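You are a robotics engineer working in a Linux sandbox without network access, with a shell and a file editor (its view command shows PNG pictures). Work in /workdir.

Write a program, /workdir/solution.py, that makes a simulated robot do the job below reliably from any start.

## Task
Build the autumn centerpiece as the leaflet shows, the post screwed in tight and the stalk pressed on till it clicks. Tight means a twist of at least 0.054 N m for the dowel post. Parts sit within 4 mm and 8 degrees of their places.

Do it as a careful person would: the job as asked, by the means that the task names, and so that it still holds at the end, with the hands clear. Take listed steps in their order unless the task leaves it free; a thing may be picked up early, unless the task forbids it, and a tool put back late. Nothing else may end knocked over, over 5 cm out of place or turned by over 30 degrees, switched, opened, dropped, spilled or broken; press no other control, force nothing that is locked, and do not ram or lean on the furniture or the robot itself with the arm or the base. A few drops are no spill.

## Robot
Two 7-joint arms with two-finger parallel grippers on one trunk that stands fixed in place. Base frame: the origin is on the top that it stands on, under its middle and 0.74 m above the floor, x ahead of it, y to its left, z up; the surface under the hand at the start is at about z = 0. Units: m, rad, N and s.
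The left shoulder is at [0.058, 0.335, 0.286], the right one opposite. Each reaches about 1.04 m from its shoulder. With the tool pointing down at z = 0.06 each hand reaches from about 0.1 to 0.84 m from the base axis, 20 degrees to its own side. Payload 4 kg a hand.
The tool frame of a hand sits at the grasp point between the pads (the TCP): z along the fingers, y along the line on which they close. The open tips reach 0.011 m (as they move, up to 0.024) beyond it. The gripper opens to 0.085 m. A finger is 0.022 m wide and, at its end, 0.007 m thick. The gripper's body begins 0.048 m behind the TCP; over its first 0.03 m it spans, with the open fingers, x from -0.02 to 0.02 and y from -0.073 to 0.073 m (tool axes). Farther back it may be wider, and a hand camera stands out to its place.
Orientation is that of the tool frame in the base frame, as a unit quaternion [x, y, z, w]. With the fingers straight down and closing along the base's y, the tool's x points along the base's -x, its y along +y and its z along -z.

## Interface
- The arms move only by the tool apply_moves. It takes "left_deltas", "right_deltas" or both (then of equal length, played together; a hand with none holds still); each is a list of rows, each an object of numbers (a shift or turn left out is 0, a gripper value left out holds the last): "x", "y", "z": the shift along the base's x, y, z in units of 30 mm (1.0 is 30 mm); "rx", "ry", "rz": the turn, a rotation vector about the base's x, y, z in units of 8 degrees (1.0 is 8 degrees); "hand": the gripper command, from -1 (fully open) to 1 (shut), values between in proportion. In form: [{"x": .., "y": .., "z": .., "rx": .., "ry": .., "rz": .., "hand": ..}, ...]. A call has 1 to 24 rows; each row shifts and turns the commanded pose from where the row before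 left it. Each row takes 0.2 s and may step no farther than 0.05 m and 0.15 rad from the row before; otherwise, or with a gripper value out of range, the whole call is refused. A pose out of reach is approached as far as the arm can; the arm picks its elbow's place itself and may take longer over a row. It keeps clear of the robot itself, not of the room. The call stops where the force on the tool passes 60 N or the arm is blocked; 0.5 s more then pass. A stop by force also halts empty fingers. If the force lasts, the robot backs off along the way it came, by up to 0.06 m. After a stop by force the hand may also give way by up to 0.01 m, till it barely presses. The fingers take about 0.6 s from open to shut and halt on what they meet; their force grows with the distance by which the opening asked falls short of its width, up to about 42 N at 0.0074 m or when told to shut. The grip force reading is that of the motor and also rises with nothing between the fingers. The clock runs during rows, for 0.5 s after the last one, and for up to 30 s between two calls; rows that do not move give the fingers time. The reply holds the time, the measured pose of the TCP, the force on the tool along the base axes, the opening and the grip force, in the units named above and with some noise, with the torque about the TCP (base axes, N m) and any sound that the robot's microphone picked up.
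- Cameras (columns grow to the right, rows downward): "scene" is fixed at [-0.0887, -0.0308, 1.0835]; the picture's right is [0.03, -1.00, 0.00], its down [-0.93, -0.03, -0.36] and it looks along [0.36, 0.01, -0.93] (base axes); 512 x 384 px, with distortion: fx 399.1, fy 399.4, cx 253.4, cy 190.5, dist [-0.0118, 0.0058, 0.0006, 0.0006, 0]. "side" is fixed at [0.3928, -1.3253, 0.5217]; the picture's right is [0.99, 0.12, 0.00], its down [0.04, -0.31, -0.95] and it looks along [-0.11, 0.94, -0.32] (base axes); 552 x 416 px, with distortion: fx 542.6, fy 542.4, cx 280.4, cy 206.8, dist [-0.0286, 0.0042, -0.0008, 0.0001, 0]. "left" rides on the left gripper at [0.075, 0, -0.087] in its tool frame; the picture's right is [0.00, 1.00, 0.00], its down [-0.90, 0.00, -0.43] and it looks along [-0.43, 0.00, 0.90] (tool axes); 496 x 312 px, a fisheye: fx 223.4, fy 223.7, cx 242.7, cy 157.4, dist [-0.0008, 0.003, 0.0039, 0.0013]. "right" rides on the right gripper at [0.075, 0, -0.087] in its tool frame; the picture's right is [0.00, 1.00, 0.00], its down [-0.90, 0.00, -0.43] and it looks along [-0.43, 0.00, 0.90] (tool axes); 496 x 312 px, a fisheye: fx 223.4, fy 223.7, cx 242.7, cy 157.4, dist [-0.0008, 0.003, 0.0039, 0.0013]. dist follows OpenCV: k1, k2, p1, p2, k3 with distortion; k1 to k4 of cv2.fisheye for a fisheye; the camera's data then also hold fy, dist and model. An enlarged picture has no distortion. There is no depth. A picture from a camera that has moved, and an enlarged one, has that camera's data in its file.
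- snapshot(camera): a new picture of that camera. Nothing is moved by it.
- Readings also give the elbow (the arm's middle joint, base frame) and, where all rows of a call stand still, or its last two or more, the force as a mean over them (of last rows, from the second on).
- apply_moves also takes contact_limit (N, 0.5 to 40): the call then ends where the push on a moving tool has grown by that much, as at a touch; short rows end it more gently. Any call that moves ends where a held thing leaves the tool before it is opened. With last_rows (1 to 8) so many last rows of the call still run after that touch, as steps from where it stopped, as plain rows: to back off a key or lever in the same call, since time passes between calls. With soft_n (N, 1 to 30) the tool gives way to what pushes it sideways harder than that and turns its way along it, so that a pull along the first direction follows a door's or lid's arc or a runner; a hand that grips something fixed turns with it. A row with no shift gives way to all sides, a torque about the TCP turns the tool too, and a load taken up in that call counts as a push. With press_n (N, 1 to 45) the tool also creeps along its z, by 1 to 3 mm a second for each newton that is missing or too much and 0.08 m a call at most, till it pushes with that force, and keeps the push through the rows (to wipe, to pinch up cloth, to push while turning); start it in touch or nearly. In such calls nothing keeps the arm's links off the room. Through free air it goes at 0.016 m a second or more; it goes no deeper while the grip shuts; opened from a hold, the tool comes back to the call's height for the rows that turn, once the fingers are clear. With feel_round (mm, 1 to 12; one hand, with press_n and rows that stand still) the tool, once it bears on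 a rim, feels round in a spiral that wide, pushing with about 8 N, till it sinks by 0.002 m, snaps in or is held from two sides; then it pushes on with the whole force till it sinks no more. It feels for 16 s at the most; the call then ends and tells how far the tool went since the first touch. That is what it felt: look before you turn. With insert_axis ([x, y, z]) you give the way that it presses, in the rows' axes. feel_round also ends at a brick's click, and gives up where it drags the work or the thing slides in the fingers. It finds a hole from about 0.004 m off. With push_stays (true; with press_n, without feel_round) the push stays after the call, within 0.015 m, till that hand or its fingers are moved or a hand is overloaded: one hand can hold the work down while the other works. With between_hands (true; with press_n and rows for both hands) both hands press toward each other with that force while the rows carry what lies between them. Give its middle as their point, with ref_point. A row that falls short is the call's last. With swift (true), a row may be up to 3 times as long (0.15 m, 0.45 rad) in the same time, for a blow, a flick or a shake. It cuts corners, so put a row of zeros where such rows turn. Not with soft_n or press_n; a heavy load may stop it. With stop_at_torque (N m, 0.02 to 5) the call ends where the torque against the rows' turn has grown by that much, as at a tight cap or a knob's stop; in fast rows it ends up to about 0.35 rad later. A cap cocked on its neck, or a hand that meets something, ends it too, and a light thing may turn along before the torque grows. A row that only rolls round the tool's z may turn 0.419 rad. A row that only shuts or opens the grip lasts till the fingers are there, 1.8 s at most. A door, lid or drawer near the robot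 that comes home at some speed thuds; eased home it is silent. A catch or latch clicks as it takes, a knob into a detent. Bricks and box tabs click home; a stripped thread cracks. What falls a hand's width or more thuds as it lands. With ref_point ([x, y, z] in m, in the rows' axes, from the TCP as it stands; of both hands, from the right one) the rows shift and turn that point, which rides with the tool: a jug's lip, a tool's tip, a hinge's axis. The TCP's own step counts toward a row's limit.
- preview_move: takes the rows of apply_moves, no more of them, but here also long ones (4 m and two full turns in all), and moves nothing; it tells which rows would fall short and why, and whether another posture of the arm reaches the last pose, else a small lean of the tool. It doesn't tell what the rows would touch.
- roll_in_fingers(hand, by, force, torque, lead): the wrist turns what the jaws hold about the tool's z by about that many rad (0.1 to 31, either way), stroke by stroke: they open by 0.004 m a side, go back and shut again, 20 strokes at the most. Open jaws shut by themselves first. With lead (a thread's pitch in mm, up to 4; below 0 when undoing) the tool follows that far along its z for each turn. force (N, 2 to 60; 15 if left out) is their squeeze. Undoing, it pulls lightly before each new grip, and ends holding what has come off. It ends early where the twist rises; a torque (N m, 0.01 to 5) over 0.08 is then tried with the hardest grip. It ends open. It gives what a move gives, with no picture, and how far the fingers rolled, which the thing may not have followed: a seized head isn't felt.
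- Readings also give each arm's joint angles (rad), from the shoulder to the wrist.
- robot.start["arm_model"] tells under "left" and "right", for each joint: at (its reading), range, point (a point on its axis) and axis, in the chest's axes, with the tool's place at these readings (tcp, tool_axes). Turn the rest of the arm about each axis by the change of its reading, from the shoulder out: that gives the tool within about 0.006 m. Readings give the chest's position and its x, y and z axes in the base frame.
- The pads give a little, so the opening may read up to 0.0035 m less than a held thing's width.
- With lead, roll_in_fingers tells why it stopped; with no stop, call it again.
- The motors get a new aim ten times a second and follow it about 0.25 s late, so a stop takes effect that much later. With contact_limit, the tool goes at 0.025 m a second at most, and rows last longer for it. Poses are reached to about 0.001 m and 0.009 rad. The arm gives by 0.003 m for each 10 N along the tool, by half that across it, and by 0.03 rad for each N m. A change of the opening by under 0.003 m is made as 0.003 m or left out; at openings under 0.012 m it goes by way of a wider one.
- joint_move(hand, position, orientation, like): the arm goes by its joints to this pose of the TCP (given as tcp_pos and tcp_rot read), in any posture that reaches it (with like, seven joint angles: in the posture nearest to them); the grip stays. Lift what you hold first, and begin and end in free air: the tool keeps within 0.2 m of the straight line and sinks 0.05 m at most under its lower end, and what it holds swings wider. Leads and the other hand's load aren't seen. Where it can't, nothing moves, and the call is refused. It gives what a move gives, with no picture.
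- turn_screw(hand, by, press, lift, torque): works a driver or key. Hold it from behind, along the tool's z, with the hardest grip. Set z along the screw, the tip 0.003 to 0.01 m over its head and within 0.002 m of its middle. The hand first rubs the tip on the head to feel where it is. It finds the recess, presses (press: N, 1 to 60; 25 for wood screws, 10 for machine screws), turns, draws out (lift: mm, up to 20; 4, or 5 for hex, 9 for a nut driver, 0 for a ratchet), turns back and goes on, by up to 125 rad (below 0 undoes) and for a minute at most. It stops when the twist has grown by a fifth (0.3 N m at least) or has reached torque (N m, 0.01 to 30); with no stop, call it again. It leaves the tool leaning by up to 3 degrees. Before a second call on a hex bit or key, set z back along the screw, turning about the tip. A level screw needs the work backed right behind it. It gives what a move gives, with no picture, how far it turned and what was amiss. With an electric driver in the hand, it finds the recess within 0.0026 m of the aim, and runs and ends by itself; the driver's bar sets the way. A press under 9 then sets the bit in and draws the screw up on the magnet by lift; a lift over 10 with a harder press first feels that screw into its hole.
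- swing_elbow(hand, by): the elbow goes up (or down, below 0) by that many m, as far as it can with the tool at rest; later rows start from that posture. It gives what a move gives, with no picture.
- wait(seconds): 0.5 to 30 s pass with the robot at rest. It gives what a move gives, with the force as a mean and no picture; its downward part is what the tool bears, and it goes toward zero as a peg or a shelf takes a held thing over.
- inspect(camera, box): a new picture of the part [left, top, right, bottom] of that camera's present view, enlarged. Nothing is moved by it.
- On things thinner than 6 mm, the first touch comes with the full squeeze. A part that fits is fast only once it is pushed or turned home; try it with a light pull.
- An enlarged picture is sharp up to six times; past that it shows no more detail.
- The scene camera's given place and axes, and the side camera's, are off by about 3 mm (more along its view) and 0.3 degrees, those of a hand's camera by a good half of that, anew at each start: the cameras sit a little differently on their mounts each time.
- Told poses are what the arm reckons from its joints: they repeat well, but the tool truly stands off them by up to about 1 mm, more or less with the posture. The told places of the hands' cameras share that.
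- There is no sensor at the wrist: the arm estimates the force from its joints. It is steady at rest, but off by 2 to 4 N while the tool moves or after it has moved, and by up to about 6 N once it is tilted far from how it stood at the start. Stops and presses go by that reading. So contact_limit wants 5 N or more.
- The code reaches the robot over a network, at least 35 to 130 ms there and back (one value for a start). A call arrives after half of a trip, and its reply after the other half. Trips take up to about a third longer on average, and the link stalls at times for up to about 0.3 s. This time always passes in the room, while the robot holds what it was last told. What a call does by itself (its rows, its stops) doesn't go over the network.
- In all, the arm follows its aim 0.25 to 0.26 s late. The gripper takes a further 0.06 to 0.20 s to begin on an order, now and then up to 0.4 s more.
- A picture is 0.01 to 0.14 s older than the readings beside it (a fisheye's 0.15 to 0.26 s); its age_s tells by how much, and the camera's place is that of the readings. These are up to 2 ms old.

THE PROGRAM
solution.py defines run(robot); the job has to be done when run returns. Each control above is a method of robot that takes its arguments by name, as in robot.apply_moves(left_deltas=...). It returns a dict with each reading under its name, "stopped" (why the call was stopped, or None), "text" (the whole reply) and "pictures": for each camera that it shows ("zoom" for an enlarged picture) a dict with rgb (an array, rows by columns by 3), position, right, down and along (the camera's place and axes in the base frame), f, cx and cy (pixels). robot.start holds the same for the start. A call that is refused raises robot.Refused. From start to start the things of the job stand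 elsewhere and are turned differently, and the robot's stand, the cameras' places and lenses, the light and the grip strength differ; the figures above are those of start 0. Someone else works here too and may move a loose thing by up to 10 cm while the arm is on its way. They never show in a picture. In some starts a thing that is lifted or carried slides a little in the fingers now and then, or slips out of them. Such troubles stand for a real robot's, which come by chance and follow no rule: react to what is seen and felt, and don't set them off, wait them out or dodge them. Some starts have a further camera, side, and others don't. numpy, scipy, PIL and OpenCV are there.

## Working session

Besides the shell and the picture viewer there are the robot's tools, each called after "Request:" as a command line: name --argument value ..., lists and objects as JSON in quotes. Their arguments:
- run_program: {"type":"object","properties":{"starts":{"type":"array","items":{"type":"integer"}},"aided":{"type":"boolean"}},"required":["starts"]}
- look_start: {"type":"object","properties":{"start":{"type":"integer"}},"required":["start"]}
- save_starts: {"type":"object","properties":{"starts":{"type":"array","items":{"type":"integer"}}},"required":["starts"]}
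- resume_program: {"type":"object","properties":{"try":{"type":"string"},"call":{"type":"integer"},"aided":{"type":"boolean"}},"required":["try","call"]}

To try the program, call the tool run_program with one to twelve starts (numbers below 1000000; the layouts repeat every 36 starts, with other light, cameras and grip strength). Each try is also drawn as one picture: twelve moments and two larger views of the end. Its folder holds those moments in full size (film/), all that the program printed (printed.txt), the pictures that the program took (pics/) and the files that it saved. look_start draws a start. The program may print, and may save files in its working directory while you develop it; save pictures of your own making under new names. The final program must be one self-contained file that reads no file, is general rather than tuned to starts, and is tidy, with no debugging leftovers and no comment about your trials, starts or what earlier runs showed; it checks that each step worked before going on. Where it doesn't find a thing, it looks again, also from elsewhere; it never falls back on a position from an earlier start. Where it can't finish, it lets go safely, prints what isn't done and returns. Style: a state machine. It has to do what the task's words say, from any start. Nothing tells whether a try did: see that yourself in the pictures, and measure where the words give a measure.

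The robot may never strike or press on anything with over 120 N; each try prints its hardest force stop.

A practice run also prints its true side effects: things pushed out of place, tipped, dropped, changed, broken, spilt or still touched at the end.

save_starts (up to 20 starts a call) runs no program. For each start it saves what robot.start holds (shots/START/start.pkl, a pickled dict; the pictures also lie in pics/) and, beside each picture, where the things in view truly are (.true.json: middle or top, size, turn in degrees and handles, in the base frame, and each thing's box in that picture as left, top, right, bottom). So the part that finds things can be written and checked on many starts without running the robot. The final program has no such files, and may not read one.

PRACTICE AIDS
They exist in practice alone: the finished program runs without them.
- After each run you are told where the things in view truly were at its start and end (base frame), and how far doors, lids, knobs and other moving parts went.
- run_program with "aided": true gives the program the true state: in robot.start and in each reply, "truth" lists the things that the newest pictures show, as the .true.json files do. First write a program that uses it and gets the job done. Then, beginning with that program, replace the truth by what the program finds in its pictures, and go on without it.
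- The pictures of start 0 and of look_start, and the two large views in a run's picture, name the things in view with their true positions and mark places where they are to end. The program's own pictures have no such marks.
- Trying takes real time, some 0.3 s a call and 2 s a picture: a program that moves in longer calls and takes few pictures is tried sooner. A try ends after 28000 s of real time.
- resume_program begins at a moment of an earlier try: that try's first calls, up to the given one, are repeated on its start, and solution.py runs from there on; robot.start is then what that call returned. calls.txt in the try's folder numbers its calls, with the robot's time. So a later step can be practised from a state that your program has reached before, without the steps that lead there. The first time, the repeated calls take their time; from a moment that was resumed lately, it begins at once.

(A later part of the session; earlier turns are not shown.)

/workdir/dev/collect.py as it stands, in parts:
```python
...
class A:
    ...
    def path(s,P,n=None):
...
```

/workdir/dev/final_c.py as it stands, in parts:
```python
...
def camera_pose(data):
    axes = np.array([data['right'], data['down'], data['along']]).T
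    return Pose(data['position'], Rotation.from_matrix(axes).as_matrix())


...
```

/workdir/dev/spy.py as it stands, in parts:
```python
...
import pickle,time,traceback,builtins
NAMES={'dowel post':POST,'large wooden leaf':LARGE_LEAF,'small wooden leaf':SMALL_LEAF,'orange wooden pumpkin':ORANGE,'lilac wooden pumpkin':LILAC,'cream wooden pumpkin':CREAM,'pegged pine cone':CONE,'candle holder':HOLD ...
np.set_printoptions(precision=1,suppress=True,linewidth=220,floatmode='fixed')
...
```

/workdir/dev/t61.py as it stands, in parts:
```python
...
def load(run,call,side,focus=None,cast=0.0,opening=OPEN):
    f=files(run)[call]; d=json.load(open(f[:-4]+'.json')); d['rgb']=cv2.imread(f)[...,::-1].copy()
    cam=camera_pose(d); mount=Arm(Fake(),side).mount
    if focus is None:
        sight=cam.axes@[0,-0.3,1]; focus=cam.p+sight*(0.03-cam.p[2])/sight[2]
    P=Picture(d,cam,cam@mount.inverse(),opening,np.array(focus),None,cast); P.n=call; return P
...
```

View /workdir/m.png

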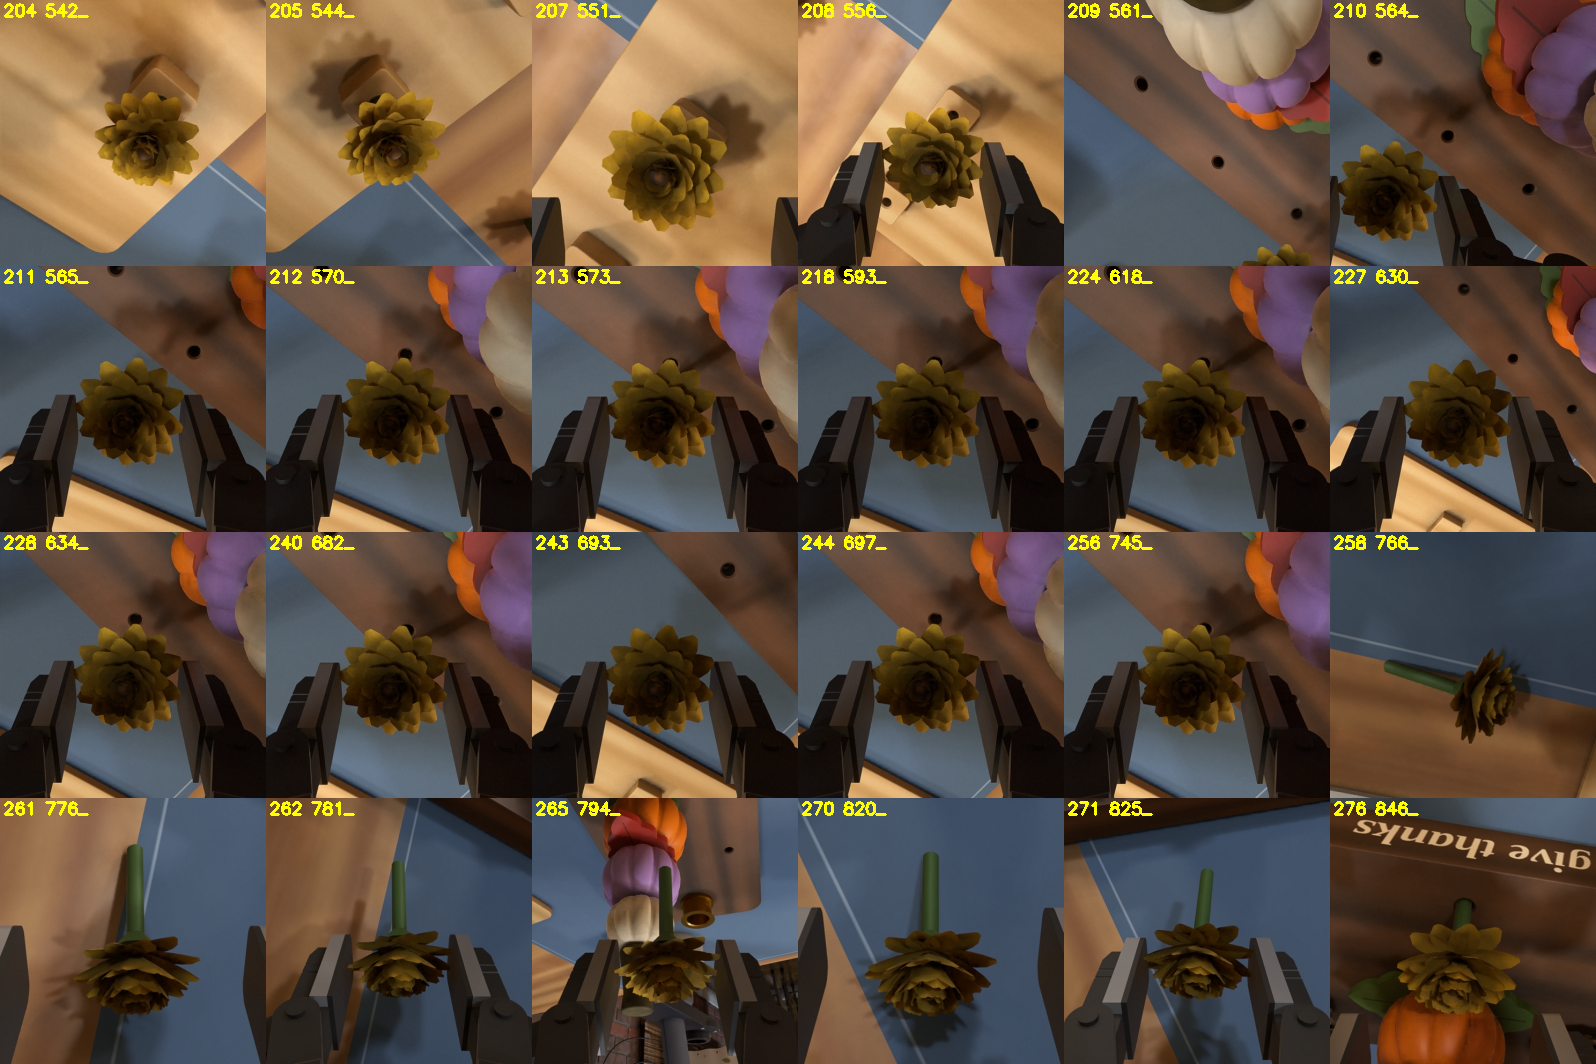

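Request:
save_starts --starts '[24,25,26,27,28,29,30,31,32,33,34,35]'

```text
shots/24: start.pkl, pics/000_scene.true.json, pics/000_right.true.json, pics/000_left.true.json, pics/000_side.true.json
shots/25: start.pkl, pics/000_scene.true.json, pics/000_right.true.json, pics/000_left.true.json, pics/000_side.true.json
shots/26: start.pkl, pics/000_scene.true.json, pics/000_right.true.json, pics/000_left.true.json, pics/000_side.true.json
shots/27: start.pkl, pics/000_scene.true.json, pics/000_right.true.json, pics/000_left.true.json, pics/000_side.true.json
shots/28: start.pkl, pics/000_scene.true.json, pics/000_right.true.json, pics/000_left.true.json, pics/000_side.true.json
shots/29: start.pkl, pics/000_scene.true.json, pics/000_right.true.json, pics/000_left.true.json, pics/000_side.true.json
shots/30: start.pkl, pics/000_scene.true.json, pics/000_right.true.json, pics/000_left.true.json, pics/000_side.true.json
shots/31: start.pkl, pics/000_scene.true.json, pics/000_right.true.json, pics/000_left.true.json, pics/000_side.true.json
shots/32: start.pkl, pics/000_scene.true.json, pics/000_right.true.json, pics/000_left.true.json, pics/000_side.true.json
shots/33: start.pkl, pics/000_scene.true.json, pics/000_right.true.json, pics/000_left.true.json, pics/000_side.true.json
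shots/34: start.pkl, pics/000_scene.true.json, pics/000_right.true.json, pics/000_left.true.json, pics/000_side.true.json
shots/35: start.pkl, pics/000_scene.true.json, pics/000_right.true.json, pics/000_left.true.json, pics/000_side.true.json
```

```bash
cd /workdir; cat > dev/stalks.py <<'E'
# crops of the stack's top from late pictures of plain runs: stalks.py RUN
import sys,glob,json,cv2,numpy as np,os
rows=[]
for d in sorted(glob.glob('/workdir/runs/%s_start*'%sys.argv[1])):
    s=int(d.split('start')[1]); T=[]
    for f in glob.glob('/workdir/shots/%d/pics/*.true.json'%(s%36)):
        j=json.load(open(f)); T+=j if isinstance(j,list) else j.get('things',[])
    pl=[t for t in T if t['name']=='centerpiece plank'][0]
    p=np.array(pl['centre'],float); p[0]+=0.015; p[2]=0.14
    best=[]
    for f in sorted(glob.glob(d+'/pics/*_zoom.json'),key=lambda f:int(os.path.basename(f).split('_')[0])):
        c=json.load(open(f)); v=p-c['position']; z=v@c['along']
        if z<0.08: continue
        u=np.array([c['cx']+c['f']*(v@c['right'])/z,c['cy']+c['f']*(v@c['down'])/z]); r=c['f']*0.06/z
        from PIL import Image; w,h=Image.open(f[:-5]+'.png').size
        if min(u[0],u[1],w-u[0],h-u[1])>0.45*r: best.append((f,u,r))
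    f,u,r=best[-1]; k=130/r; im=cv2.imread(f[:-5]+'.png')
    o=cv2.warpAffine(im,np.array([[k,0,130-k*u[0]],[0,k,130-k*u[1]]]),(260,260),flags=cv2.INTER_CUBIC)
    cv2.putText(o,'%d #%s'%(s,os.path.basename(f).split('_')[0]),(3,16),0,0.55,(0,255,255),2); rows.append(o)
while len(rows)%6: rows.append(0*rows[0])
cv2.imwrite('/workdir/m.png',np.vstack([np.hstack(rows[i:i+6]) for i in range(0,len(rows),6)]))
E
python3 dev/stalks.py 043 && cmp solution.py dev/final_c.py && echo same
```

```text
same
```

View /workdir/m.png

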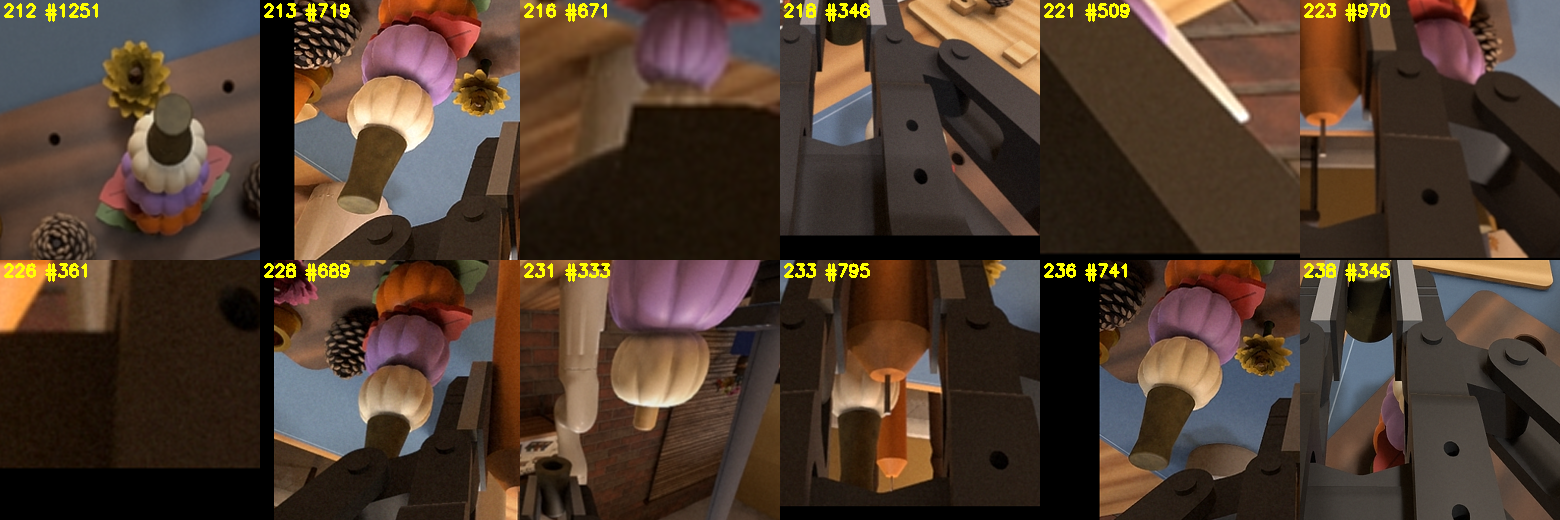

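Request:
run_program --starts '[248,249,250,251,252,253,254,255,256,257,258,259]'

```text
start 248: the program ran to its end; ended at 1911 s after 1002 calls; force stops 0; side effects: none; picture: runs/045_start248/film.png
truly, at the start (base frame, m): centerpiece plank middle [0.252, -0.135, 0.016], turned -15.0 degrees; large wooden leaf middle [0.295, 0.141, 0.021], turned -90.0 degrees; orange wooden pumpkin middle [0.177, 0.086, 0.03], turned 177.0 degrees; small wooden leaf middle [0.297, -0.371, 0.021], turned -90.0 degrees; lilac wooden pumpkin middle [0.208, -0.367, 0.027], turned 178.0 degrees; cream wooden pumpkin middle [0.269, 0.278, 0.023], turned 111.0 degrees; candle holder middle [0.004, 0.103, 0.016], turned 144.0 degrees; dinner candle middle [0.395, 0.252, 0.063], turned -90.0 degrees; pegged pine cone middle [0.341, 0.256, 0.044], turned 166.0 degrees; candle holder middle [0.471, -0.399, 0.017], turned -90.0 degrees; dinner candle middle [0.395, -0.48, 0.063], turned -90.0 degrees; pegged pine cone middle [0.36, -0.549, 0.035], turned 111.0 degrees; red silk dahlia middle [0.186, 0.404, 0.014], turned -9.0 degrees; yellow silk dahlia middle [0.202, -0.43, 0.04], turned -90.0 degrees; pink silk dahlia middle [0.069, -0.442, 0.031], turned -148.0 degrees; dowel post middle [0.395, 0.18, 0.078], turned -90.0 degrees
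truly, at the end (base frame, m): centerpiece plank middle [0.252, -0.135, 0.016], turned -14.0 degrees; large wooden leaf middle [0.257, -0.121, 0.033], turned 166.0 degrees; orange wooden pumpkin middle [0.256, -0.119, 0.057], turned 133.0 degrees; small wooden leaf middle [0.255, -0.12, 0.08], turned -13.0 degrees; lilac wooden pumpkin middle [0.256, -0.12, 0.1], turned 131.0 degrees; cream wooden pumpkin middle [0.256, -0.12, 0.132], turned -119.0 degrees; candle holder middle [0.129, -0.102, 0.037], turned 137.0 degrees; dinner candle middle [0.395, 0.252, 0.063], turned -90.0 degrees; pegged pine cone middle [0.191, -0.086, 0.048], turned 105.0 degrees; candle holder middle [0.376, -0.166, 0.037], turned -25.0 degrees; dinner candle middle [0.395, -0.48, 0.063], turned -90.0 degrees; pegged pine cone middle [0.33, -0.122, 0.048], turned -162.0 degrees; red silk dahlia middle [0.168, 0.45, 0.031], turned 22.0 degrees; yellow silk dahlia middle [0.241, -0.18, 0.046], turned -104.0 degrees; pink silk dahlia middle [0.069, -0.442, 0.031], turned -148.0 degrees; dowel post middle [0.256, -0.12, 0.09], turned -126.0 degrees
lilac pumpkin has moved
locate: the lilac pumpkin is not where it was
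carry: the left arm was stopped on its way: stopped in row 14 (left hand): the held thing left the tool; the commanded pose is now the measured one
drag: the red dahlia lay where it could not be gripped
drag: the right arm was stopped on its way: stopped in row 3 (right hand): the force on the tool changed by as much as was asked; the commanded pose now lies on the row's line, as far along as the tool got
drag: the red dahlia lay where it could not be gripped
locate: the red dahlia is not where it was
drag: the red dahlia lay where it could not be gripped
drag: the red dahlia lay where it could not be gripped
locate: the right arm fell short by 0.289 m
recover: it found no way there; nothing moved
locate: the right arm fell short by 0.385 m
drag: the red dahlia lay where it could not be gripped
drag: the red dahlia lay where it could not be gripped
drag: the red dahlia lay where it could not be gripped
drag: the red dahlia lay where it could not be gripped
drag: the red dahlia lay where it could not be gripped
drag: the red dahlia lay where it could not be gripped
drag: the red dahlia lay where it could not be gripped
drag: the red dahlia lay where it could not be gripped
drag: the red dahlia lay where it could not be gripped
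drag: the red dahlia lay where it could not be gripped
drag: the red dahlia lay where it could not be gripped
drag: the red dahlia lay where it could not be gripped
drag: the red dahlia lay where it could not be gripped
drag: the red dahlia lay where it could not be gripped
drag: the red dahlia lay where it could not be gripped
drag: the red dahlia lay where it could not be gripped
drag: the red dahlia lay where it could not be gripped
drag: the red dahlia lay where it could not be gripped
drag: the red dahlia lay where it could not be gripped
drag: the red dahlia lay where it could not be gripped
drag: the red dahlia lay where it could not be gripped
drag: the red dahlia lay where it could not be gripped
drag: the red dahlia lay where it could not be gripped
drag: the red dahlia lay where it could not be gripped
drag: the red dahlia lay where it could not be gripped
drag: the red dahlia lay where it could not be gripped
drag: the red dahlia lay where it could not be gripped
drag: the red dahlia lay where it could not be gripped
not done: red dahlia at dahlia left
not done: pink dahlia at dahlia right
not done: candle at holder left
not done: candle at holder right

start 249: the program ran to its end; ended at 1292 s after 710 calls; force stops 0; side effects: none; picture: runs/045_start249/film.png
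truly, at the start (base frame, m): centerpiece plank middle [0.271, 0.027, 0.016], turned -91.0 degrees; large wooden leaf middle [0.345, 0.291, 0.021], turned -90.0 degrees; orange wooden pumpkin middle [0.105, 0.217, 0.021], turned -35.0 degrees; small wooden leaf middle [0.347, -0.221, 0.021], turned -90.0 degrees; lilac wooden pumpkin middle [0.072, -0.16, 0.018], turned 161.0 degrees; cream wooden pumpkin middle [0.457, 0.198, 0.018], turned -1.0 degrees; candle holder middle [0.166, 0.318, 0.016], turned 89.0 degrees; dinner candle middle [0.445, 0.402, 0.063], turned -90.0 degrees; pegged pine cone middle [0.284, 0.338, 0.044], turned -177.0 degrees; candle holder middle [0.369, -0.362, 0.025], turned -39.0 degrees; dinner candle middle [0.445, -0.33, 0.063], turned -90.0 degrees; pegged pine cone middle [0.48, -0.229, 0.044], turned 98.0 degrees; red silk dahlia middle [0.257, 0.436, 0.04], turned -1.0 degrees; yellow silk dahlia middle [0.155, -0.32, 0.031], turned 158.0 degrees; pink silk dahlia middle [0.193, -0.459, 0.031], turned -165.0 degrees; dowel post middle [0.445, 0.33, 0.078], turned -90.0 degrees
truly, at the end (base frame, m): centerpiece plank middle [0.271, 0.027, 0.016], turned -90.0 degrees; large wooden leaf middle [0.287, 0.027, 0.033], turned 91.0 degrees; orange wooden pumpkin middle [0.286, 0.028, 0.057], turned -171.0 degrees; small wooden leaf middle [0.285, 0.028, 0.08], turned -91.0 degrees; lilac wooden pumpkin middle [0.286, 0.028, 0.1], turned -170.0 degrees; cream wooden pumpkin middle [0.286, 0.027, 0.132], turned -74.0 degrees; candle holder middle [0.273, 0.156, 0.037], turned 156.0 degrees; dinner candle middle [0.273, 0.156, 0.089], turned -150.0 degrees; pegged pine cone middle [0.304, 0.099, 0.048], turned -110.0 degrees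; candle holder middle [0.27, -0.1, 0.037], turned 20.0 degrees; dinner candle middle [0.271, -0.1, 0.089], turned -52.0 degrees; pegged pine cone middle [0.303, -0.045, 0.048], turned 45.0 degrees; red silk dahlia middle [0.232, 0.088, 0.046], turned 6.0 degrees; yellow silk dahlia middle [0.224, 0.028, 0.046], turned -52.0 degrees; pink silk dahlia middle [0.231, -0.032, 0.046], turned -180.0 degrees; dowel post middle [0.286, 0.027, 0.09], turned -140.0 degrees
grasp: the orange pumpkin has moved
locate: the orange pumpkin is not where it was

start 250: the program ran to its end; ended at 1238 s after 693 calls; force stops 0; side effects: none; picture: runs/045_start250/film.png
truly, at the start (base frame, m): centerpiece plank middle [0.227, -0.218, 0.016], turned -91.0 degrees; large wooden leaf middle [0.295, 0.041, 0.021], turned -90.0 degrees; orange wooden pumpkin middle [0.208, 0.01, 0.03], turned -90.0 degrees; small wooden leaf middle [0.297, -0.471, 0.021], turned -90.0 degrees; lilac wooden pumpkin middle [0.087, -0.429, 0.018], turned -37.0 degrees; cream wooden pumpkin middle [0.407, -0.028, 0.023], turned -19.0 degrees; candle holder middle [0.202, 0.08, 0.025], turned -90.0 degrees; dinner candle middle [0.395, 0.152, 0.063], turned -90.0 degrees; pegged pine cone middle [0.297, 0.152, 0.044], turned -90.0 degrees; candle holder middle [0.263, -0.602, 0.025], turned 20.0 degrees; dinner candle middle [0.395, -0.58, 0.063], turned -90.0 degrees; pegged pine cone middle [0.402, -0.516, 0.044], turned 105.0 degrees; red silk dahlia middle [0.103, 0.05, 0.031], turned -135.0 degrees; yellow silk dahlia middle [0.081, -0.553, 0.031], turned 0.0 degrees; pink silk dahlia middle [0.04, -0.631, 0.031], turned -72.0 degrees; dowel post middle [0.395, 0.08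, 0.078], turned -90.0 degrees
truly, at the end (base frame, m): centerpiece plank middle [0.228, -0.218, 0.016], turned -91.0 degrees; large wooden leaf middle [0.243, -0.217, 0.033], turned -90.0 degrees; orange wooden pumpkin middle [0.243, -0.218, 0.057], turned -168.0 degrees; small wooden leaf middle [0.243, -0.219, 0.08], turned 88.0 degrees; lilac wooden pumpkin middle [0.243, -0.219, 0.1], turned 115.0 degrees; cream wooden pumpkin middle [0.243, -0.218, 0.132], turned 116.0 degrees; candle holder middle [0.23, -0.091, 0.037], turned -59.0 degrees; dinner candle middle [0.23, -0.091, 0.089], turned -143.0 degrees; pegged pine cone middle [0.261, -0.147, 0.048], turned 51.0 degrees; candle holder middle [0.227, -0.346, 0.037], turned 71.0 degrees; dinner candle middle [0.227, -0.346, 0.089], turned -31.0 degrees; pegged pine cone middle [0.259, -0.291, 0.048], turned -45.0 degrees; red silk dahlia middle [0.189, -0.158, 0.046], turned -83.0 degrees; yellow silk dahlia middle [0.18, -0.217, 0.046], turned -143.0 degrees; pink silk dahlia middle [0.187, -0.278, 0.046], turned -73.0 degrees; dowel post middle [0.243, -0.218, 0.09], turned -119.0 degrees

start 251: the program ran to its end; ended at 1264 s after 703 calls; force stops 0; side effects: none; picture: runs/045_start251/film.png
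truly, at the start (base frame, m): centerpiece plank middle [0.315, 0.233, 0.016], turned -66.0 degrees; large wooden leaf middle [0.345, 0.491, 0.021], turned -90.0 degrees; orange wooden pumpkin middle [0.115, 0.436, 0.021], turned 105.0 degrees; small wooden leaf middle [0.347, -0.021, 0.021], turned -90.0 degrees; lilac wooden pumpkin middle [0.098, 0.0, 0.018], turned -132.0 degrees; cream wooden pumpkin middle [0.418, 0.471, 0.023], turned 163.0 degrees; candle holder middle [0.248, 0.479, 0.025], turned -90.0 degrees; dinner candle middle [0.445, 0.602, 0.063], turned -90.0 degrees; pegged pine cone middle [0.347, 0.602, 0.044], turned -90.0 degrees; candle holder middle [0.309, -0.18, 0.025], turned -59.0 degrees; dinner candle middle [0.445, -0.13, 0.063], turned -90.0 degrees; pegged pine cone middle [0.264, -0.028, 0.044], turned -88.0 degrees; red silk dahlia middle [0.253, 0.551, 0.04], turned -68.0 degrees; yellow silk dahlia middle [0.252, -0.097, 0.04], turned 159.0 degrees; pink silk dahlia middle [0.123, -0.182, 0.031], turned -87.0 degrees; dowel post middle [0.445, 0.53, 0.078], turned -90.0 degrees
truly, at the end (base frame, m): centerpiece plank middle [0.318, 0.235, 0.016], turned -66.0 degrees; large wooden leaf middle [0.332, 0.24, 0.033], turned 114.0 degrees; orange wooden pumpkin middle [0.332, 0.242, 0.057], turned -21.0 degrees; small wooden leaf middle [0.332, 0.241, 0.08], turned 114.0 degrees; lilac wooden pumpkin middle [0.331, 0.242, 0.1], turned 160.0 degrees; cream wooden pumpkin middle [0.332, 0.241, 0.132], turned 117.0 degrees; candle holder middle [0.267, 0.353, 0.037], turned 172.0 degrees; dinner candle middle [0.268, 0.353, 0.089], turned -118.0 degrees; pegged pine cone middle [0.318, 0.314, 0.048], turned 68.0 degrees;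 candle holder middle [0.37, 0.118, 0.037], turned -111.0 degrees; dinner candle middle [0.37, 0.118, 0.089], turned -82.0 degrees; pegged pine cone middle [0.376, 0.183, 0.048], turned 131.0 degrees; red silk dahlia middle [0.258, 0.274, 0.046], turned 38.0 degrees; yellow silk dahlia middle [0.275, 0.217, 0.046], turned -65.0 degrees; pink silk dahlia middle [0.306, 0.164, 0.046], turned 140.0 degrees; dowel post middle [0.332, 0.241, 0.09], turned -133.0 degrees

start 252: the program ran to its end; ended at 1216 s after 695 calls; force stops 0; side effects: none; picture: runs/045_start252/film.png
truly, at the start (base frame, m): centerpiece plank middle [0.257, -0.006, 0.016], turned 28.0 degrees; large wooden leaf middle [0.345, 0.241, 0.021], turned -90.0 degrees; orange wooden pumpkin middle [0.107, 0.228, 0.021], turned 102.0 degrees; small wooden leaf middle [0.347, -0.271, 0.021], turned -90.0 degrees; lilac wooden pumpkin middle [0.107, -0.205, 0.018], turned -77.0 degrees; cream wooden pumpkin middle [0.505, 0.321, 0.017], turned -126.0 degrees; candle holder middle [0.252, 0.28, 0.025], turned -90.0 degrees; dinner candle middle [0.445, 0.352, 0.063], turned -90.0 degrees; pegged pine cone middle [0.39, 0.341, 0.044], turned 11.0 degrees; candle holder middle [0.33, -0.48, 0.017], turned -176.0 degrees; dinner candle middle [0.445, -0.38, 0.063], turned -90.0 degrees; pegged pine cone middle [0.472, -0.302, 0.044], turned 93.0 degrees; red silk dahlia middle [0.255, 0.352, 0.04], turned -90.0 degrees; yellow silk dahlia middle [0.237, -0.344, 0.04], turned 77.0 degrees; pink silk dahlia middle [0.098, -0.474, 0.031], turned 90.0 degrees; dowel post middle [0.445, 0.28, 0.078], turned -90.0 degrees
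truly, at the end (base frame, m): centerpiece plank middle [0.257, -0.006, 0.016], turned 28.0 degrees; large wooden leaf middle [0.25, 0.008, 0.033], turned -153.0 degrees; orange wooden pumpkin middle [0.249, 0.008, 0.057], turned 180.0 degrees; small wooden leaf middle [0.249, 0.006, 0.08], turned 27.0 degrees; lilac wooden pumpkin middle [0.25, 0.007, 0.1], turned -117.0 degrees; cream wooden pumpkin middle [0.25, 0.007, 0.132], turned 160.0 degrees; candle holder middle [0.371, 0.053, 0.037], turned -55.0 degrees; dinner candle middle [0.371, 0.053, 0.089], turned -130.0 degrees; pegged pine cone middle [0.305, 0.056, 0.048], turned 53.0 degrees; candle holder middle [0.144, -0.065, 0.037], turned 136.0 degrees; dinner candle middle [0.144, -0.064, 0.089], turned -25.0 degrees; pegged pine cone middle [0.178, -0.011, 0.048], turned 173.0 degrees; red silk dahlia middle [0.221, -0.07, 0.046], turned 103.0 degrees; yellow silk dahlia middle [0.279, -0.048, 0.046], turned 22.0 degrees; pink silk dahlia middle [0.329, -0.014, 0.046], turned 170.0 degrees; dowel post middle [0.25, 0.007, 0.09], turned -160.0 degrees

start 253: the program ran to its end; ended at 1232 s after 691 calls; force stops 0; side effects: none; picture: runs/045_start253/film.png
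truly, at the start (base frame, m): centerpiece plank middle [0.35, -0.132, 0.016], turned 67.0 degrees; large wooden leaf middle [0.345, 0.141, 0.021], turned -90.0 degrees; orange wooden pumpkin middle [0.079, 0.075, 0.021], turned 15.0 degrees; small wooden leaf middle [0.347, -0.371, 0.021], turned -90.0 degrees; lilac wooden pumpkin middle [0.249, -0.384, 0.027], turned -126.0 degrees; cream wooden pumpkin middle [0.421, 0.076, 0.023], turned 103.0 degrees; candle holder middle [0.165, 0.065, 0.016], turned -168.0 degrees; dinner candle middle [0.445, 0.252, 0.063], turned -90.0 degrees; pegged pine cone middle [0.347, 0.252, 0.044], turned -90.0 degrees; candle holder middle [0.362, -0.529, 0.025], turned 125.0 degrees; dinner candle middle [0.445, -0.48, 0.063], turned -90.0 degrees; pegged pine cone middle [0.425, -0.347, 0.044], turned 110.0 degrees; red silk dahlia middle [0.255, 0.252, 0.04], turned -90.0 degrees; yellow silk dahlia middle [0.106, -0.47, 0.031], turned 157.0 degrees; pink silk dahlia middle [0.249, -0.524, 0.04], turned -66.0 degrees; dowel post middle [0.445, 0.18, 0.078], turned -90.0 degrees
truly, at the end (base frame, m): centerpiece plank middle [0.35, -0.132, 0.016], turned 67.0 degrees; large wooden leaf middle [0.336, -0.126, 0.033], turned -113.0 degrees; orange wooden pumpkin middle [0.337, -0.126, 0.057], turned 61.0 degrees; small wooden leaf middle [0.335, -0.127, 0.08], turned 66.0 degrees; lilac wooden pumpkin middle [0.337, -0.126, 0.1], turned 7.0 degrees; cream wooden pumpkin middle [0.336, -0.126, 0.132], turned 48.0 degrees; candle holder middle [0.401, -0.014, 0.037], turned -115.0 degrees; dinner candle middle [0.401, -0.013, 0.089], turned -128.0 degrees; pegged pine cone middle [0.349, -0.053, 0.048], turned 75.0 degrees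; candle holder middle [0.3, -0.25, 0.037], turned 146.0 degrees; dinner candle middle [0.301, -0.249, 0.089], turned -53.0 degrees; pegged pine cone middle [0.292, -0.185, 0.048], turned -41.0 degrees; red silk dahlia middle [0.363, -0.203, 0.046], turned 165.0 degrees; yellow silk dahlia middle [0.394, -0.151, 0.046], turned -152.0 degrees; pink silk dahlia middle [0.41, -0.093, 0.046], turned 83.0 degrees; dowel post middle [0.336, -0.126, 0.09], turned -108.0 degrees

start 254: the program ran to its end; ended at 1275 s after 720 calls; force stops 0; side effects: none; picture: runs/045_start254/film.png
truly, at the start (base frame, m): centerpiece plank middle [0.282, 0.016, 0.016], turned -98.0 degrees; large wooden leaf middle [0.345, 0.291, 0.021], turned -90.0 degrees; orange wooden pumpkin middle [0.243, 0.243, 0.03], turned 86.0 degrees; small wooden leaf middle [0.347, -0.221, 0.021], turned -90.0 degrees; lilac wooden pumpkin middle [0.093, -0.167, 0.018], turned -104.0 degrees; cream wooden pumpkin middle [0.392, 0.38, 0.023], turned -17.0 degrees; candle holder middle [0.252, 0.33, 0.025], turned -90.0 degrees; dinner candle middle [0.445, 0.402, 0.063], turned -90.0 degrees; pegged pine cone middle [0.318, 0.408, 0.044], turned -19.0 degrees; candle holder middle [0.518, -0.37, 0.017], turned 91.0 degrees; dinner candle middle [0.445, -0.33, 0.063], turned -90.0 degrees; pegged pine cone middle [0.412, -0.264, 0.044], turned -155.0 degrees; red silk dahlia middle [0.141, 0.207, 0.031], turned 148.0 degrees; yellow silk dahlia middle [0.146, -0.387, 0.031], turned 158.0 degrees; pink silk dahlia middle [0.178, -0.281, 0.031], turned -82.0 degrees; dowel post middle [0.445, 0.33, 0.078], turned -90.0 degrees
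truly, at the end (base frame, m): centerpiece plank middle [0.283, 0.016, 0.016], turned -98.0 degrees; large wooden leaf middle [0.298, 0.013, 0.033], turned 83.0 degrees; orange wooden pumpkin middle [0.298, 0.014, 0.057], turned -19.0 degrees; small wooden leaf middle [0.298, 0.015, 0.08], turned -99.0 degrees; lilac wooden pumpkin middle [0.297, 0.015, 0.1], turned -82.0 degrees; cream wooden pumpkin middle [0.298, 0.015, 0.132], turned -77.0 degrees; candle holder middle [0.301, 0.143, 0.037], turned -143.0 degrees; dinner candle middle [0.301, 0.143, 0.089], turned -135.0 degrees; pegged pine cone middle [0.325, 0.084, 0.048], turned 70.0 degrees; candle holder middle [0.266, -0.11, 0.037], turned 112.0 degrees; dinner candle middle [0.267, -0.11, 0.089], turned -38.0 degrees; pegged pine cone middle [0.304, -0.059, 0.048], turned 77.0 degrees; red silk dahlia middle [0.251, 0.081, 0.046], turned -100.0 degrees; yellow silk dahlia middle [0.237, 0.023, 0.046], turned -15.0 degrees; pink silk dahlia middle [0.235, -0.038, 0.046], turned -165.0 degrees; dowel post middle [0.298, 0.014, 0.09], turned -147.0 degrees
grasp: the orange pumpkin has moved
locate: the orange pumpkin is not where it was

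start 255: the program ran to its end; ended at 1288 s after 733 calls; force stops 0; side effects: none; picture: runs/045_start255/film.png
truly, at the start (base frame, m): centerpiece plank middle [0.305, -0.094, 0.016], turned 4.0 degrees; large wooden leaf middle [0.345, 0.191, 0.021], turned -90.0 degrees; orange wooden pumpkin middle [0.258, 0.16, 0.03], turned -90.0 degrees; small wooden leaf middle [0.347, -0.321, 0.021], turned -90.0 degrees; lilac wooden pumpkin middle [0.227, -0.298, 0.027], turned 27.0 degrees; cream wooden pumpkin middle [0.377, 0.076, 0.014], turned -75.0 degrees; candle holder middle [0.086, 0.132, 0.016], turned -153.0 degrees; dinner candle middle [0.445, 0.302, 0.063], turned -90.0 degrees; pegged pine cone middle [0.381, 0.305, 0.044], turned -27.0 degrees; candle holder middle [0.396, -0.465, 0.025], turned -16.0 degrees; dinner candle middle [0.445, -0.43, 0.063], turned -90.0 degrees; pegged pine cone middle [0.435, -0.299, 0.044], turned -12.0 degrees; red silk dahlia middle [0.255, 0.302, 0.04], turned -90.0 degrees; yellow silk dahlia middle [0.113, -0.424, 0.031], turned -71.0 degrees; pink silk dahlia middle [0.241, -0.486, 0.04], turned 100.0 degrees; dowel post middle [0.445, 0.23, 0.078], turned -90.0 degrees
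truly, at the end (base frame, m): centerpiece plank middle [0.305, -0.094, 0.016], turned 4.0 degrees; large wooden leaf middle [0.304, -0.079, 0.033], turned -177.0 degrees; orange wooden pumpkin middle [0.304, -0.079, 0.057], turned -105.0 degrees; small wooden leaf middle [0.304, -0.078, 0.08], turned -177.0 degrees; lilac wooden pumpkin middle [0.303, -0.079, 0.1], turned 34.0 degrees; cream wooden pumpkin middle [0.304, -0.079, 0.132], turned -106.0 degrees; candle holder middle [0.432, -0.085, 0.037], turned -156.0 degrees; dinner candle middle [0.432, -0.085, 0.089], turned -143.0 degrees; pegged pine cone middle [0.375, -0.057, 0.048], turned 0.0 degrees; candle holder middle [0.177, -0.102, 0.037], turned 153.0 degrees; dinner candle middle [0.177, -0.101, 0.089], turned 19.0 degrees; pegged pine cone middle [0.23, -0.067, 0.048], turned 45.0 degrees; red silk dahlia middle [0.248, -0.138, 0.046], turned 118.0 degrees; yellow silk dahlia middle [0.308, -0.141, 0.046], turned -84.0 degrees; pink silk dahlia middle [0.367, -0.13, 0.046], turned 149.0 degrees; dowel post middle [0.304, -0.079, 0.09], turned -119.0 degrees

start 256: the program ran to its end; ended at 1215 s after 682 calls; force stops 0; side effects: none; picture: runs/045_start256/film.png
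truly, at the start (base frame, m): centerpiece plank middle [0.226, -0.03, 0.016], turned -94.0 degrees; large wooden leaf middle [0.295, 0.241, 0.021], turned -90.0 degrees; orange wooden pumpkin middle [0.126, 0.196, 0.021], turned -119.0 degrees; small wooden leaf middle [0.297, -0.271, 0.021], turned -90.0 degrees; lilac wooden pumpkin middle [0.053, -0.218, 0.018], turned -72.0 degrees; cream wooden pumpkin middle [0.434, 0.228, 0.023], turned 116.0 degrees; candle holder middle [0.031, 0.168, 0.016], turned -89.0 degrees; dinner candle middle [0.395, 0.352, 0.063], turned -90.0 degrees; pegged pine cone middle [0.282, 0.384, 0.044], turned -91.0 degrees; candle holder middle [0.241, -0.272, 0.025], turned 96.0 degrees; dinner candle middle [0.395, -0.38, 0.063], turned -90.0 degrees; pegged pine cone middle [0.404, -0.317, 0.044], turned 62.0 degrees; red silk dahlia middle [0.209, 0.329, 0.04], turned -42.0 degrees; yellow silk dahlia middle [0.062, -0.478, 0.031], turned -49.0 degrees; pink silk dahlia middle [0.199, -0.432, 0.04], turned 4.0 degrees; dowel post middle [0.395, 0.28, 0.078], turned -90.0 degrees
truly, at the end (base frame, m): centerpiece plank middle [0.227, -0.03, 0.016], turned -94.0 degrees; large wooden leaf middle [0.242, -0.029, 0.033], turned -96.0 degrees; orange wooden pumpkin middle [0.242, -0.031, 0.057], turned 156.0 degrees; small wooden leaf middle [0.242, -0.03, 0.08], turned -92.0 degrees; lilac wooden pumpkin middle [0.242, -0.031, 0.1], turned -76.0 degrees; cream wooden pumpkin middle [0.242, -0.03, 0.132], turned 80.0 degrees; candle holder middle [0.236, 0.098, 0.037], turned -2.0 degrees; dinner candle middle [0.237, 0.097, 0.089], turned -161.0 degrees; pegged pine cone middle [0.263, 0.04, 0.048], turned 33.0 degrees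; candle holder middle [0.218, -0.157, 0.037], turned 114.0 degrees; dinner candle middle [0.219, -0.157, 0.089], turned -26.0 degrees; pegged pine cone middle [0.254, -0.104, 0.048], turned -85.0 degrees; red silk dahlia middle [0.191, 0.033, 0.046], turned 13.0 degrees; yellow silk dahlia middle [0.18, -0.026, 0.046], turned 172.0 degrees; pink silk dahlia middle [0.183, -0.086, 0.046], turned -173.0 degrees; dowel post middle [0.242, -0.031, 0.09], turned -146.0 degrees

start 257: the program ran to its end; ended at 1237 s after 688 calls; force stops 0; side effects: none; picture: runs/045_start257/film.png
truly, at the start (base frame, m): centerpiece plank middle [0.275, -0.075, 0.016], turned -90.0 degrees; large wooden leaf middle [0.345, 0.191, 0.021], turned -90.0 degrees; orange wooden pumpkin middle [0.119, 0.135, 0.021], turned 85.0 degrees; small wooden leaf middle [0.347, -0.321, 0.021], turned -90.0 degrees; lilac wooden pumpkin middle [0.149, -0.262, 0.018], turned 141.0 degrees; cream wooden pumpkin middle [0.431, 0.183, 0.023], turned 85.0 degrees; candle holder middle [0.247, 0.108, 0.02], turned 174.0 degrees; dinner candle middle [0.445, 0.302, 0.063], turned -90.0 degrees; pegged pine cone middle [0.347, 0.302, 0.044], turned -90.0 degrees; candle holder middle [0.521, -0.401, 0.017], turned -88.0 degrees; dinner candle middle [0.445, -0.43, 0.063], turned -90.0 degrees; pegged pine cone middle [0.26, -0.279, 0.044], turned -19.0 degrees; red silk dahlia middle [0.255, 0.302, 0.04], turned -90.0 degrees; yellow silk dahlia middle [0.18, -0.37, 0.031], turned -112.0 degrees; pink silk dahlia middle [0.134, -0.465, 0.031], turned -16.0 degrees; dowel post middle [0.445, 0.23, 0.078], turned -90.0 degrees
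truly, at the end (base frame, m): centerpiece plank middle [0.275, -0.075, 0.016], turned -90.0 degrees; large wooden leaf middle [0.29, -0.074, 0.033], turned -90.0 degrees; orange wooden pumpkin middle [0.29, -0.074, 0.057], turned -130.0 degrees; small wooden leaf middle [0.29, -0.074, 0.08], turned -90.0 degrees; lilac wooden pumpkin middle [0.29, -0.075, 0.1], turned -161.0 degrees; cream wooden pumpkin middle [0.29, -0.075, 0.132], turned 15.0 degrees; candle holder middle [0.275, 0.052, 0.037], turned 151.0 degrees; dinner candle middle [0.275, 0.052, 0.089], turned -127.0 degrees; pegged pine cone middle [0.307, -0.003, 0.048], turned 60.0 degrees; candle holder middle [0.276, -0.203, 0.037], turned -39.0 degrees; dinner candle middle [0.276, -0.203, 0.089], turned -31.0 degrees; pegged pine cone middle [0.307, -0.147, 0.048], turned -146.0 degrees; red silk dahlia middle [0.235, -0.015, 0.046], turned -8.0 degrees; yellow silk dahlia middle [0.228, -0.075, 0.046], turned 68.0 degrees; pink silk dahlia middle [0.235, -0.135, 0.046], turned -16.0 degrees; dowel post middle [0.29, -0.075, 0.09], turned -118.0 degrees

start 258: the program ran to its end; ended at 1217 s after 685 calls; force stops 0; side effects: none; picture: runs/045_start258/film.png
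truly, at the start (base frame, m): centerpiece plank middle [0.309, -0.019, 0.016], turned 44.0 degrees; large wooden leaf middle [0.345, 0.241, 0.021], turned -90.0 degrees; orange wooden pumpkin middle [0.258, 0.21, 0.03], turned -90.0 degrees; small wooden leaf middle [0.347, -0.271, 0.021], turned -90.0 degrees; lilac wooden pumpkin middle [0.139, -0.261, 0.018], turned 161.0 degrees; cream wooden pumpkin middle [0.41, 0.22, 0.023], turned 15.0 degrees; candle holder middle [0.108, 0.172, 0.016], turned -8.0 degrees; dinner candle middle [0.445, 0.352, 0.063], turned -90.0 degrees; pegged pine cone middle [0.518, 0.376, 0.035], turned -1.0 degrees; candle holder middle [0.384, -0.371, 0.025], turned -100.0 degrees; dinner candle middle [0.445, -0.38, 0.063], turned -90.0 degrees; pegged pine cone middle [0.473, -0.287, 0.044], turned -130.0 degrees; red silk dahlia middle [0.255, 0.352, 0.04], turned -90.0 degrees; yellow silk dahlia middle [0.211, -0.351, 0.04], turned 18.0 degrees; pink silk dahlia middle [0.061, -0.459, 0.031], turned 136.0 degrees; dowel post middle [0.445, 0.28, 0.078], turned -90.0 degrees
truly, at the end (base frame, m): centerpiece plank middle [0.309, -0.019, 0.016], turned 44.0 degrees; large wooden leaf middle [0.299, -0.008, 0.033], turned -136.0 degrees; orange wooden pumpkin middle [0.298, -0.008, 0.057], turned -67.0 degrees; small wooden leaf middle [0.299, -0.008, 0.08], turned -137.0 degrees; lilac wooden pumpkin middle [0.298, -0.008, 0.1], turned 156.0 degrees; cream wooden pumpkin middle [0.298, -0.009, 0.132], turned -56.0 degrees; candle holder middle [0.402, 0.07, 0.037], turned 80.0 degrees; dinner candle middle [0.401, 0.07, 0.089], turned -129.0 degrees; pegged pine cone middle [0.339, 0.054, 0.048], turned 110.0 degrees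; candle holder middle [0.216, -0.107, 0.037], turned 5.0 degrees; dinner candle middle [0.217, -0.107, 0.089], turned -24.0 degrees; pegged pine cone middle [0.235, -0.046, 0.048], turned 48.0 degrees; red silk dahlia middle [0.293, -0.091, 0.046], turned 164.0 degrees; yellow silk dahlia middle [0.343, -0.053, 0.046], turned -36.0 degrees; pink silk dahlia middle [0.38, -0.007, 0.046], turned -113.0 degrees; dowel post middle [0.298, -0.008, 0.09], turned -147.0 degrees

start 259: the program ran to its end; ended at 1251 s after 696 calls; force stops 0; side effects: none; picture: runs/045_start259/film.png
truly, at the start (base frame, m): centerpiece plank middle [0.295, 0.125, 0.016], turned -154.0 degrees; large wooden leaf middle [0.345, 0.391, 0.021], turned -90.0 degrees; orange wooden pumpkin middle [0.258, 0.36, 0.03], turned -90.0 degrees; small wooden leaf middle [0.347, -0.121, 0.021], turned -90.0 degrees; lilac wooden pumpkin middle [0.105, -0.093, 0.018], turned -44.0 degrees; cream wooden pumpkin middle [0.45, 0.306, 0.017], turned 27.0 degrees; candle holder middle [0.171, 0.371, 0.016], turned -170.0 degrees; dinner candle middle [0.445, 0.502, 0.063], turned -90.0 degrees; pegged pine cone middle [0.347, 0.502, 0.044], turned -90.0 degrees; candle holder middle [0.377, -0.28, 0.025], turned -17.0 degrees; dinner candle middle [0.445, -0.23, 0.063], turned -90.0 degrees; pegged pine cone middle [0.424, -0.101, 0.044], turned -25.0 degrees; red silk dahlia middle [0.26, 0.452, 0.04], turned -21.0 degrees; yellow silk dahlia middle [0.112, -0.239, 0.031], turned 16.0 degrees; pink silk dahlia middle [0.211, -0.322, 0.031], turned 100.0 degrees; dowel post middle [0.445, 0.43, 0.078], turned -90.0 degrees
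truly, at the end (base frame, m): centerpiece plank middle [0.295, 0.125, 0.016], turned -154.0 degrees; large wooden leaf middle [0.302, 0.111, 0.033], turned -154.0 degrees; orange wooden pumpkin middle [0.302, 0.111, 0.057], turned -47.0 degrees; small wooden leaf middle [0.302, 0.111, 0.08], turned -155.0 degrees; lilac wooden pumpkin middle [0.302, 0.111, 0.1], turned -26.0 degrees; cream wooden pumpkin middle [0.302, 0.111, 0.132], turned -41.0 degrees; candle holder middle [0.41, 0.181, 0.037], turned -129.0 degrees; dinner candle middle [0.41, 0.181, 0.089], turned -123.0 degrees; pegged pine cone middle [0.374, 0.128, 0.048], turned 3.0 degrees; candle holder middle [0.18, 0.069, 0.037], turned -147.0 degrees; dinner candle middle [0.181, 0.069, 0.089], turned -49.0 degrees; pegged pine cone middle [0.245, 0.064, 0.048], turned 62.0 degrees; red silk dahlia middle [0.331, 0.187, 0.046], turned 20.0 degrees; yellow silk dahlia middle [0.274, 0.167, 0.046], turned 65.0 degrees; pink silk dahlia middle [0.224, 0.134, 0.046], turned -76.0 degrees; dowel post middle [0.302, 0.111, 0.09], turned -144.0 degrees
```

```bash
cd /workdir; head -12 runs/045_start248/printed.txt | cut -c1-200; grep -n "^def \|^class \|^    def " solution.py | sed -n 60,200p; python3 dev/stalks.py 045; cp m.png stalks45.png
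```

```text
grasp: the lilac pumpkin has moved
locate: the lilac pumpkin is not where it was
carry: the left arm was stopped on its way: stopped in row 14 (left hand): the held thing left the tool; the commanded pose is now the measured one
drag: the red dahlia lay where it could not be gripped
drag: the right arm was stopped on its way: stopped in row 3 (right hand): the force on the tool changed by as much as was asked; the commanded pose now lies on the row's line, as far along as the too
drag: the red dahlia lay where it could not be gripped
locate: the red dahlia is not where it was
drag: the red dahlia lay where it could not be gripped
drag: the red dahlia lay where it could not be gripped
locate: the right arm fell short by 0.289 m
recover: it found no way there; nothing moved
locate: the right arm fell short by 0.385 m
458:    def walk(by):
468:def turned_edges(kind, eye, spacing):
509:def edges_of(kind, pose, picture, blockers=()):
525:def freedom(shift=(0, 0, 0), turn=(0, 0, 0), axes=np.eye(3)):
531:def moved(pose, pivot, motion):
536:class Probes:
539:    def __init__(self, picture, edges, colours, pivot, motions, doubt):
567:    def fall(self, values):
575:    def table(self, blur):
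583:    def rewards(self, table, trials):
592:class Fit:
599:    def score(self):
603:def fit(edges_for, colours, pose, pivot, motions, pictures, effort=1.0):
636:def fit_part(kind, pose, motions, pictures, pivot=None, blockers=(), effort=1.0):
644:def fill_of(part, pictures):
654:def fingertip(width):
659:def bar(start, end, radius):
666:def hand_balls(width, tips_only=False):
691:def part_balls(part):
705:def prism(middle, top, radius=0.0, half=(0.0, 0.0), yaw=0.0):
710:def part_prisms(part):
734:def placed_balls(balls, places, axes):
739:def beside(points, obstacle):
749:def clearances(points, radii, prisms):
774:class Room:
786:    def shelf_y(self):
790:    def span(self, right, left):
794:    def parking(self, arm):
798:    def boards(self):
801:    def blocks(self):
805:    def furniture(self):
824:    def obstacles(self, without=None):
831:    def floor(self, points):
839:    def gap_under(self, part):
845:    def afloat(self, part):
851:    def risers(self):
856:    def sockets(self, kind):
862:    def hidden(self, eye, point):
868:    def blockers(self, kind, point):
874:    def in_view(self, part, picture):
882:    def move_plank(self, pose):
889:    def rise(self, balls, places, axes, margin):
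910:def pad_edges(hand, opening):
923:def bearings(image):
929:def board_colour(kind, points, pictures, gain):
935:def board_outline(points, pictures):
943:def peaks_of(match, apart, least):
949:def board_fits(kind, pictures, yaws, where=True):
964:def find_trays(pictures):
966:    def worth(pair):
973:def colour_cast(tray, pictures):
983:def find_plank(pictures):
991:def find_leaflet(room, pictures):
1003:class Spot:
1009:    def at(self, room, height):
1014:    def shows(self, part):
1019:def patches(kind, picture):
1027:def spots(kind, pictures, room):
1047:def resting_freedom(kind, pose, shift=3.5):
1053:def resting_poses(kind, spot, room, raised):
1063:def lookalikes(kind, pose):
1069:def triangulated(kind, spot, pictures):
1079:def best_views(kind, point, pictures):
1085:def likelihood(found):
1090:def fit_resting(kind, pose, motions, pictures, room, effort=1.0):
1101:def best_fit(kind, guesses, pictures, room, shift=3.5):
1113:def fit_at(kind, spot, pictures, room, stereo):
1120:def fit_in_socket(kind, socket, pictures, room):
1128:def light_bars(picture, room, count):
1152:def lying_poses(ends, picture, room):
1162:def sightings(kind, pictures, room, count, stereo=False):
1174:def shows_vein(leaf_part, picture):
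1182:def pinch(kind, view):
1187:def fit_held(kind, guess, view, room, level, upright, turn, effort=1.5):
1197:def find_held(kind, guess, view, room, anew):
1212:def overlap(part, other, within=0.022):
1216:def news(kind, pictures, room, count):
1232:def take_stock(wanted, pictures, room):
1258:def camera_pose(data):
1263:def rows_between(start, poses):
1272:def straight(start, end, step=0.045):
1279:def off_mast(points):
1284:class Posture:
1290:    def __init__(self, arm, values):
1295:    def of(cls, arm, places, axes):
1303:    def angle_of(self, link, other):
1307:    def forearm(self):
1311:    def point(self, distance, elevation):
1315:    def elbow(self):
1318:    def tool(self):
1323:    def joints(self):
1328:    def margin(self, room):
1342:    def strain(self, room):
1348:class Arm:
1351:    def __init__(self, robot, side):
1366:    def read(self, reply):
1372:    def call(self, control, **arguments):
1383:    def play(self, poses, opening=None, **options):
1395:    def slide(self, target, step=0.045, **options):
1398:    def set_fingers(self, opening):
1402:    def picture(self, box, focus):
1407:    def pixels(self, points):
1413:    def would_see(self, pose, points):
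1420:    def look(self, point, reach):
1427:    def look_wide(self):
1435:    def calibrate(self):
1447:    def held(self):
1451:    def balls(self):
1455:    def posture(self, places, axes):
1458:    def margins(self, poses, room):
1462:    def route(self, start, end, room):
1472:    def sweep(self, start, end, room, reach):
1492:    def reaches(self, room, *ends):
1507:    def travel(self, end, room, opening=None):
1517:    def tangled(self):
1521:    def unwind(self, pose):
1529:    def go(self, end, step=0.02, **options):
1533:    def dock(self, target, gap, tip=(0, 0, 0)):
1538:    def clear_of(self, room, pose, margin=0.015):
1542:    def expect_at(self, pose, reply):
1559:class Grip:
1568:class Option:
1578:class Touches:
1589:class Plan:
1595:def nearby(prisms, point, reach=0.35):
1599:def crowding(arm, room, balls, places, axes, prisms, gap=0.0005):
1610:def options_of(costs, places, axes, **details):
1614:def distinct(options, count):
1623:def viewpoints(arm, room, point, distance, leans, stride=0.0, subject=None):
1646:def peeks(arm, room, pose, point, side):
1665:def turns_of(kind):
1670:def grips_of(kind, awkward=False):
1692:def tool_poses(kind, pose, grip):
1698:def pick_options(arm, room, part, grips):
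1716:def place_options(arm, room, kind, grip, seat, without=None, gap=0.0005):
1730:def plans(arm, room, part, seat, ways_to_pick):
1743:def ways_out(arm, room, part, prisms):
1753:def pinches(part, floor, ways):
1766:def pushes(part, floor, ways):
1778:def presses(part, floor, ways):
1787:def drags(arm, room, part):
```

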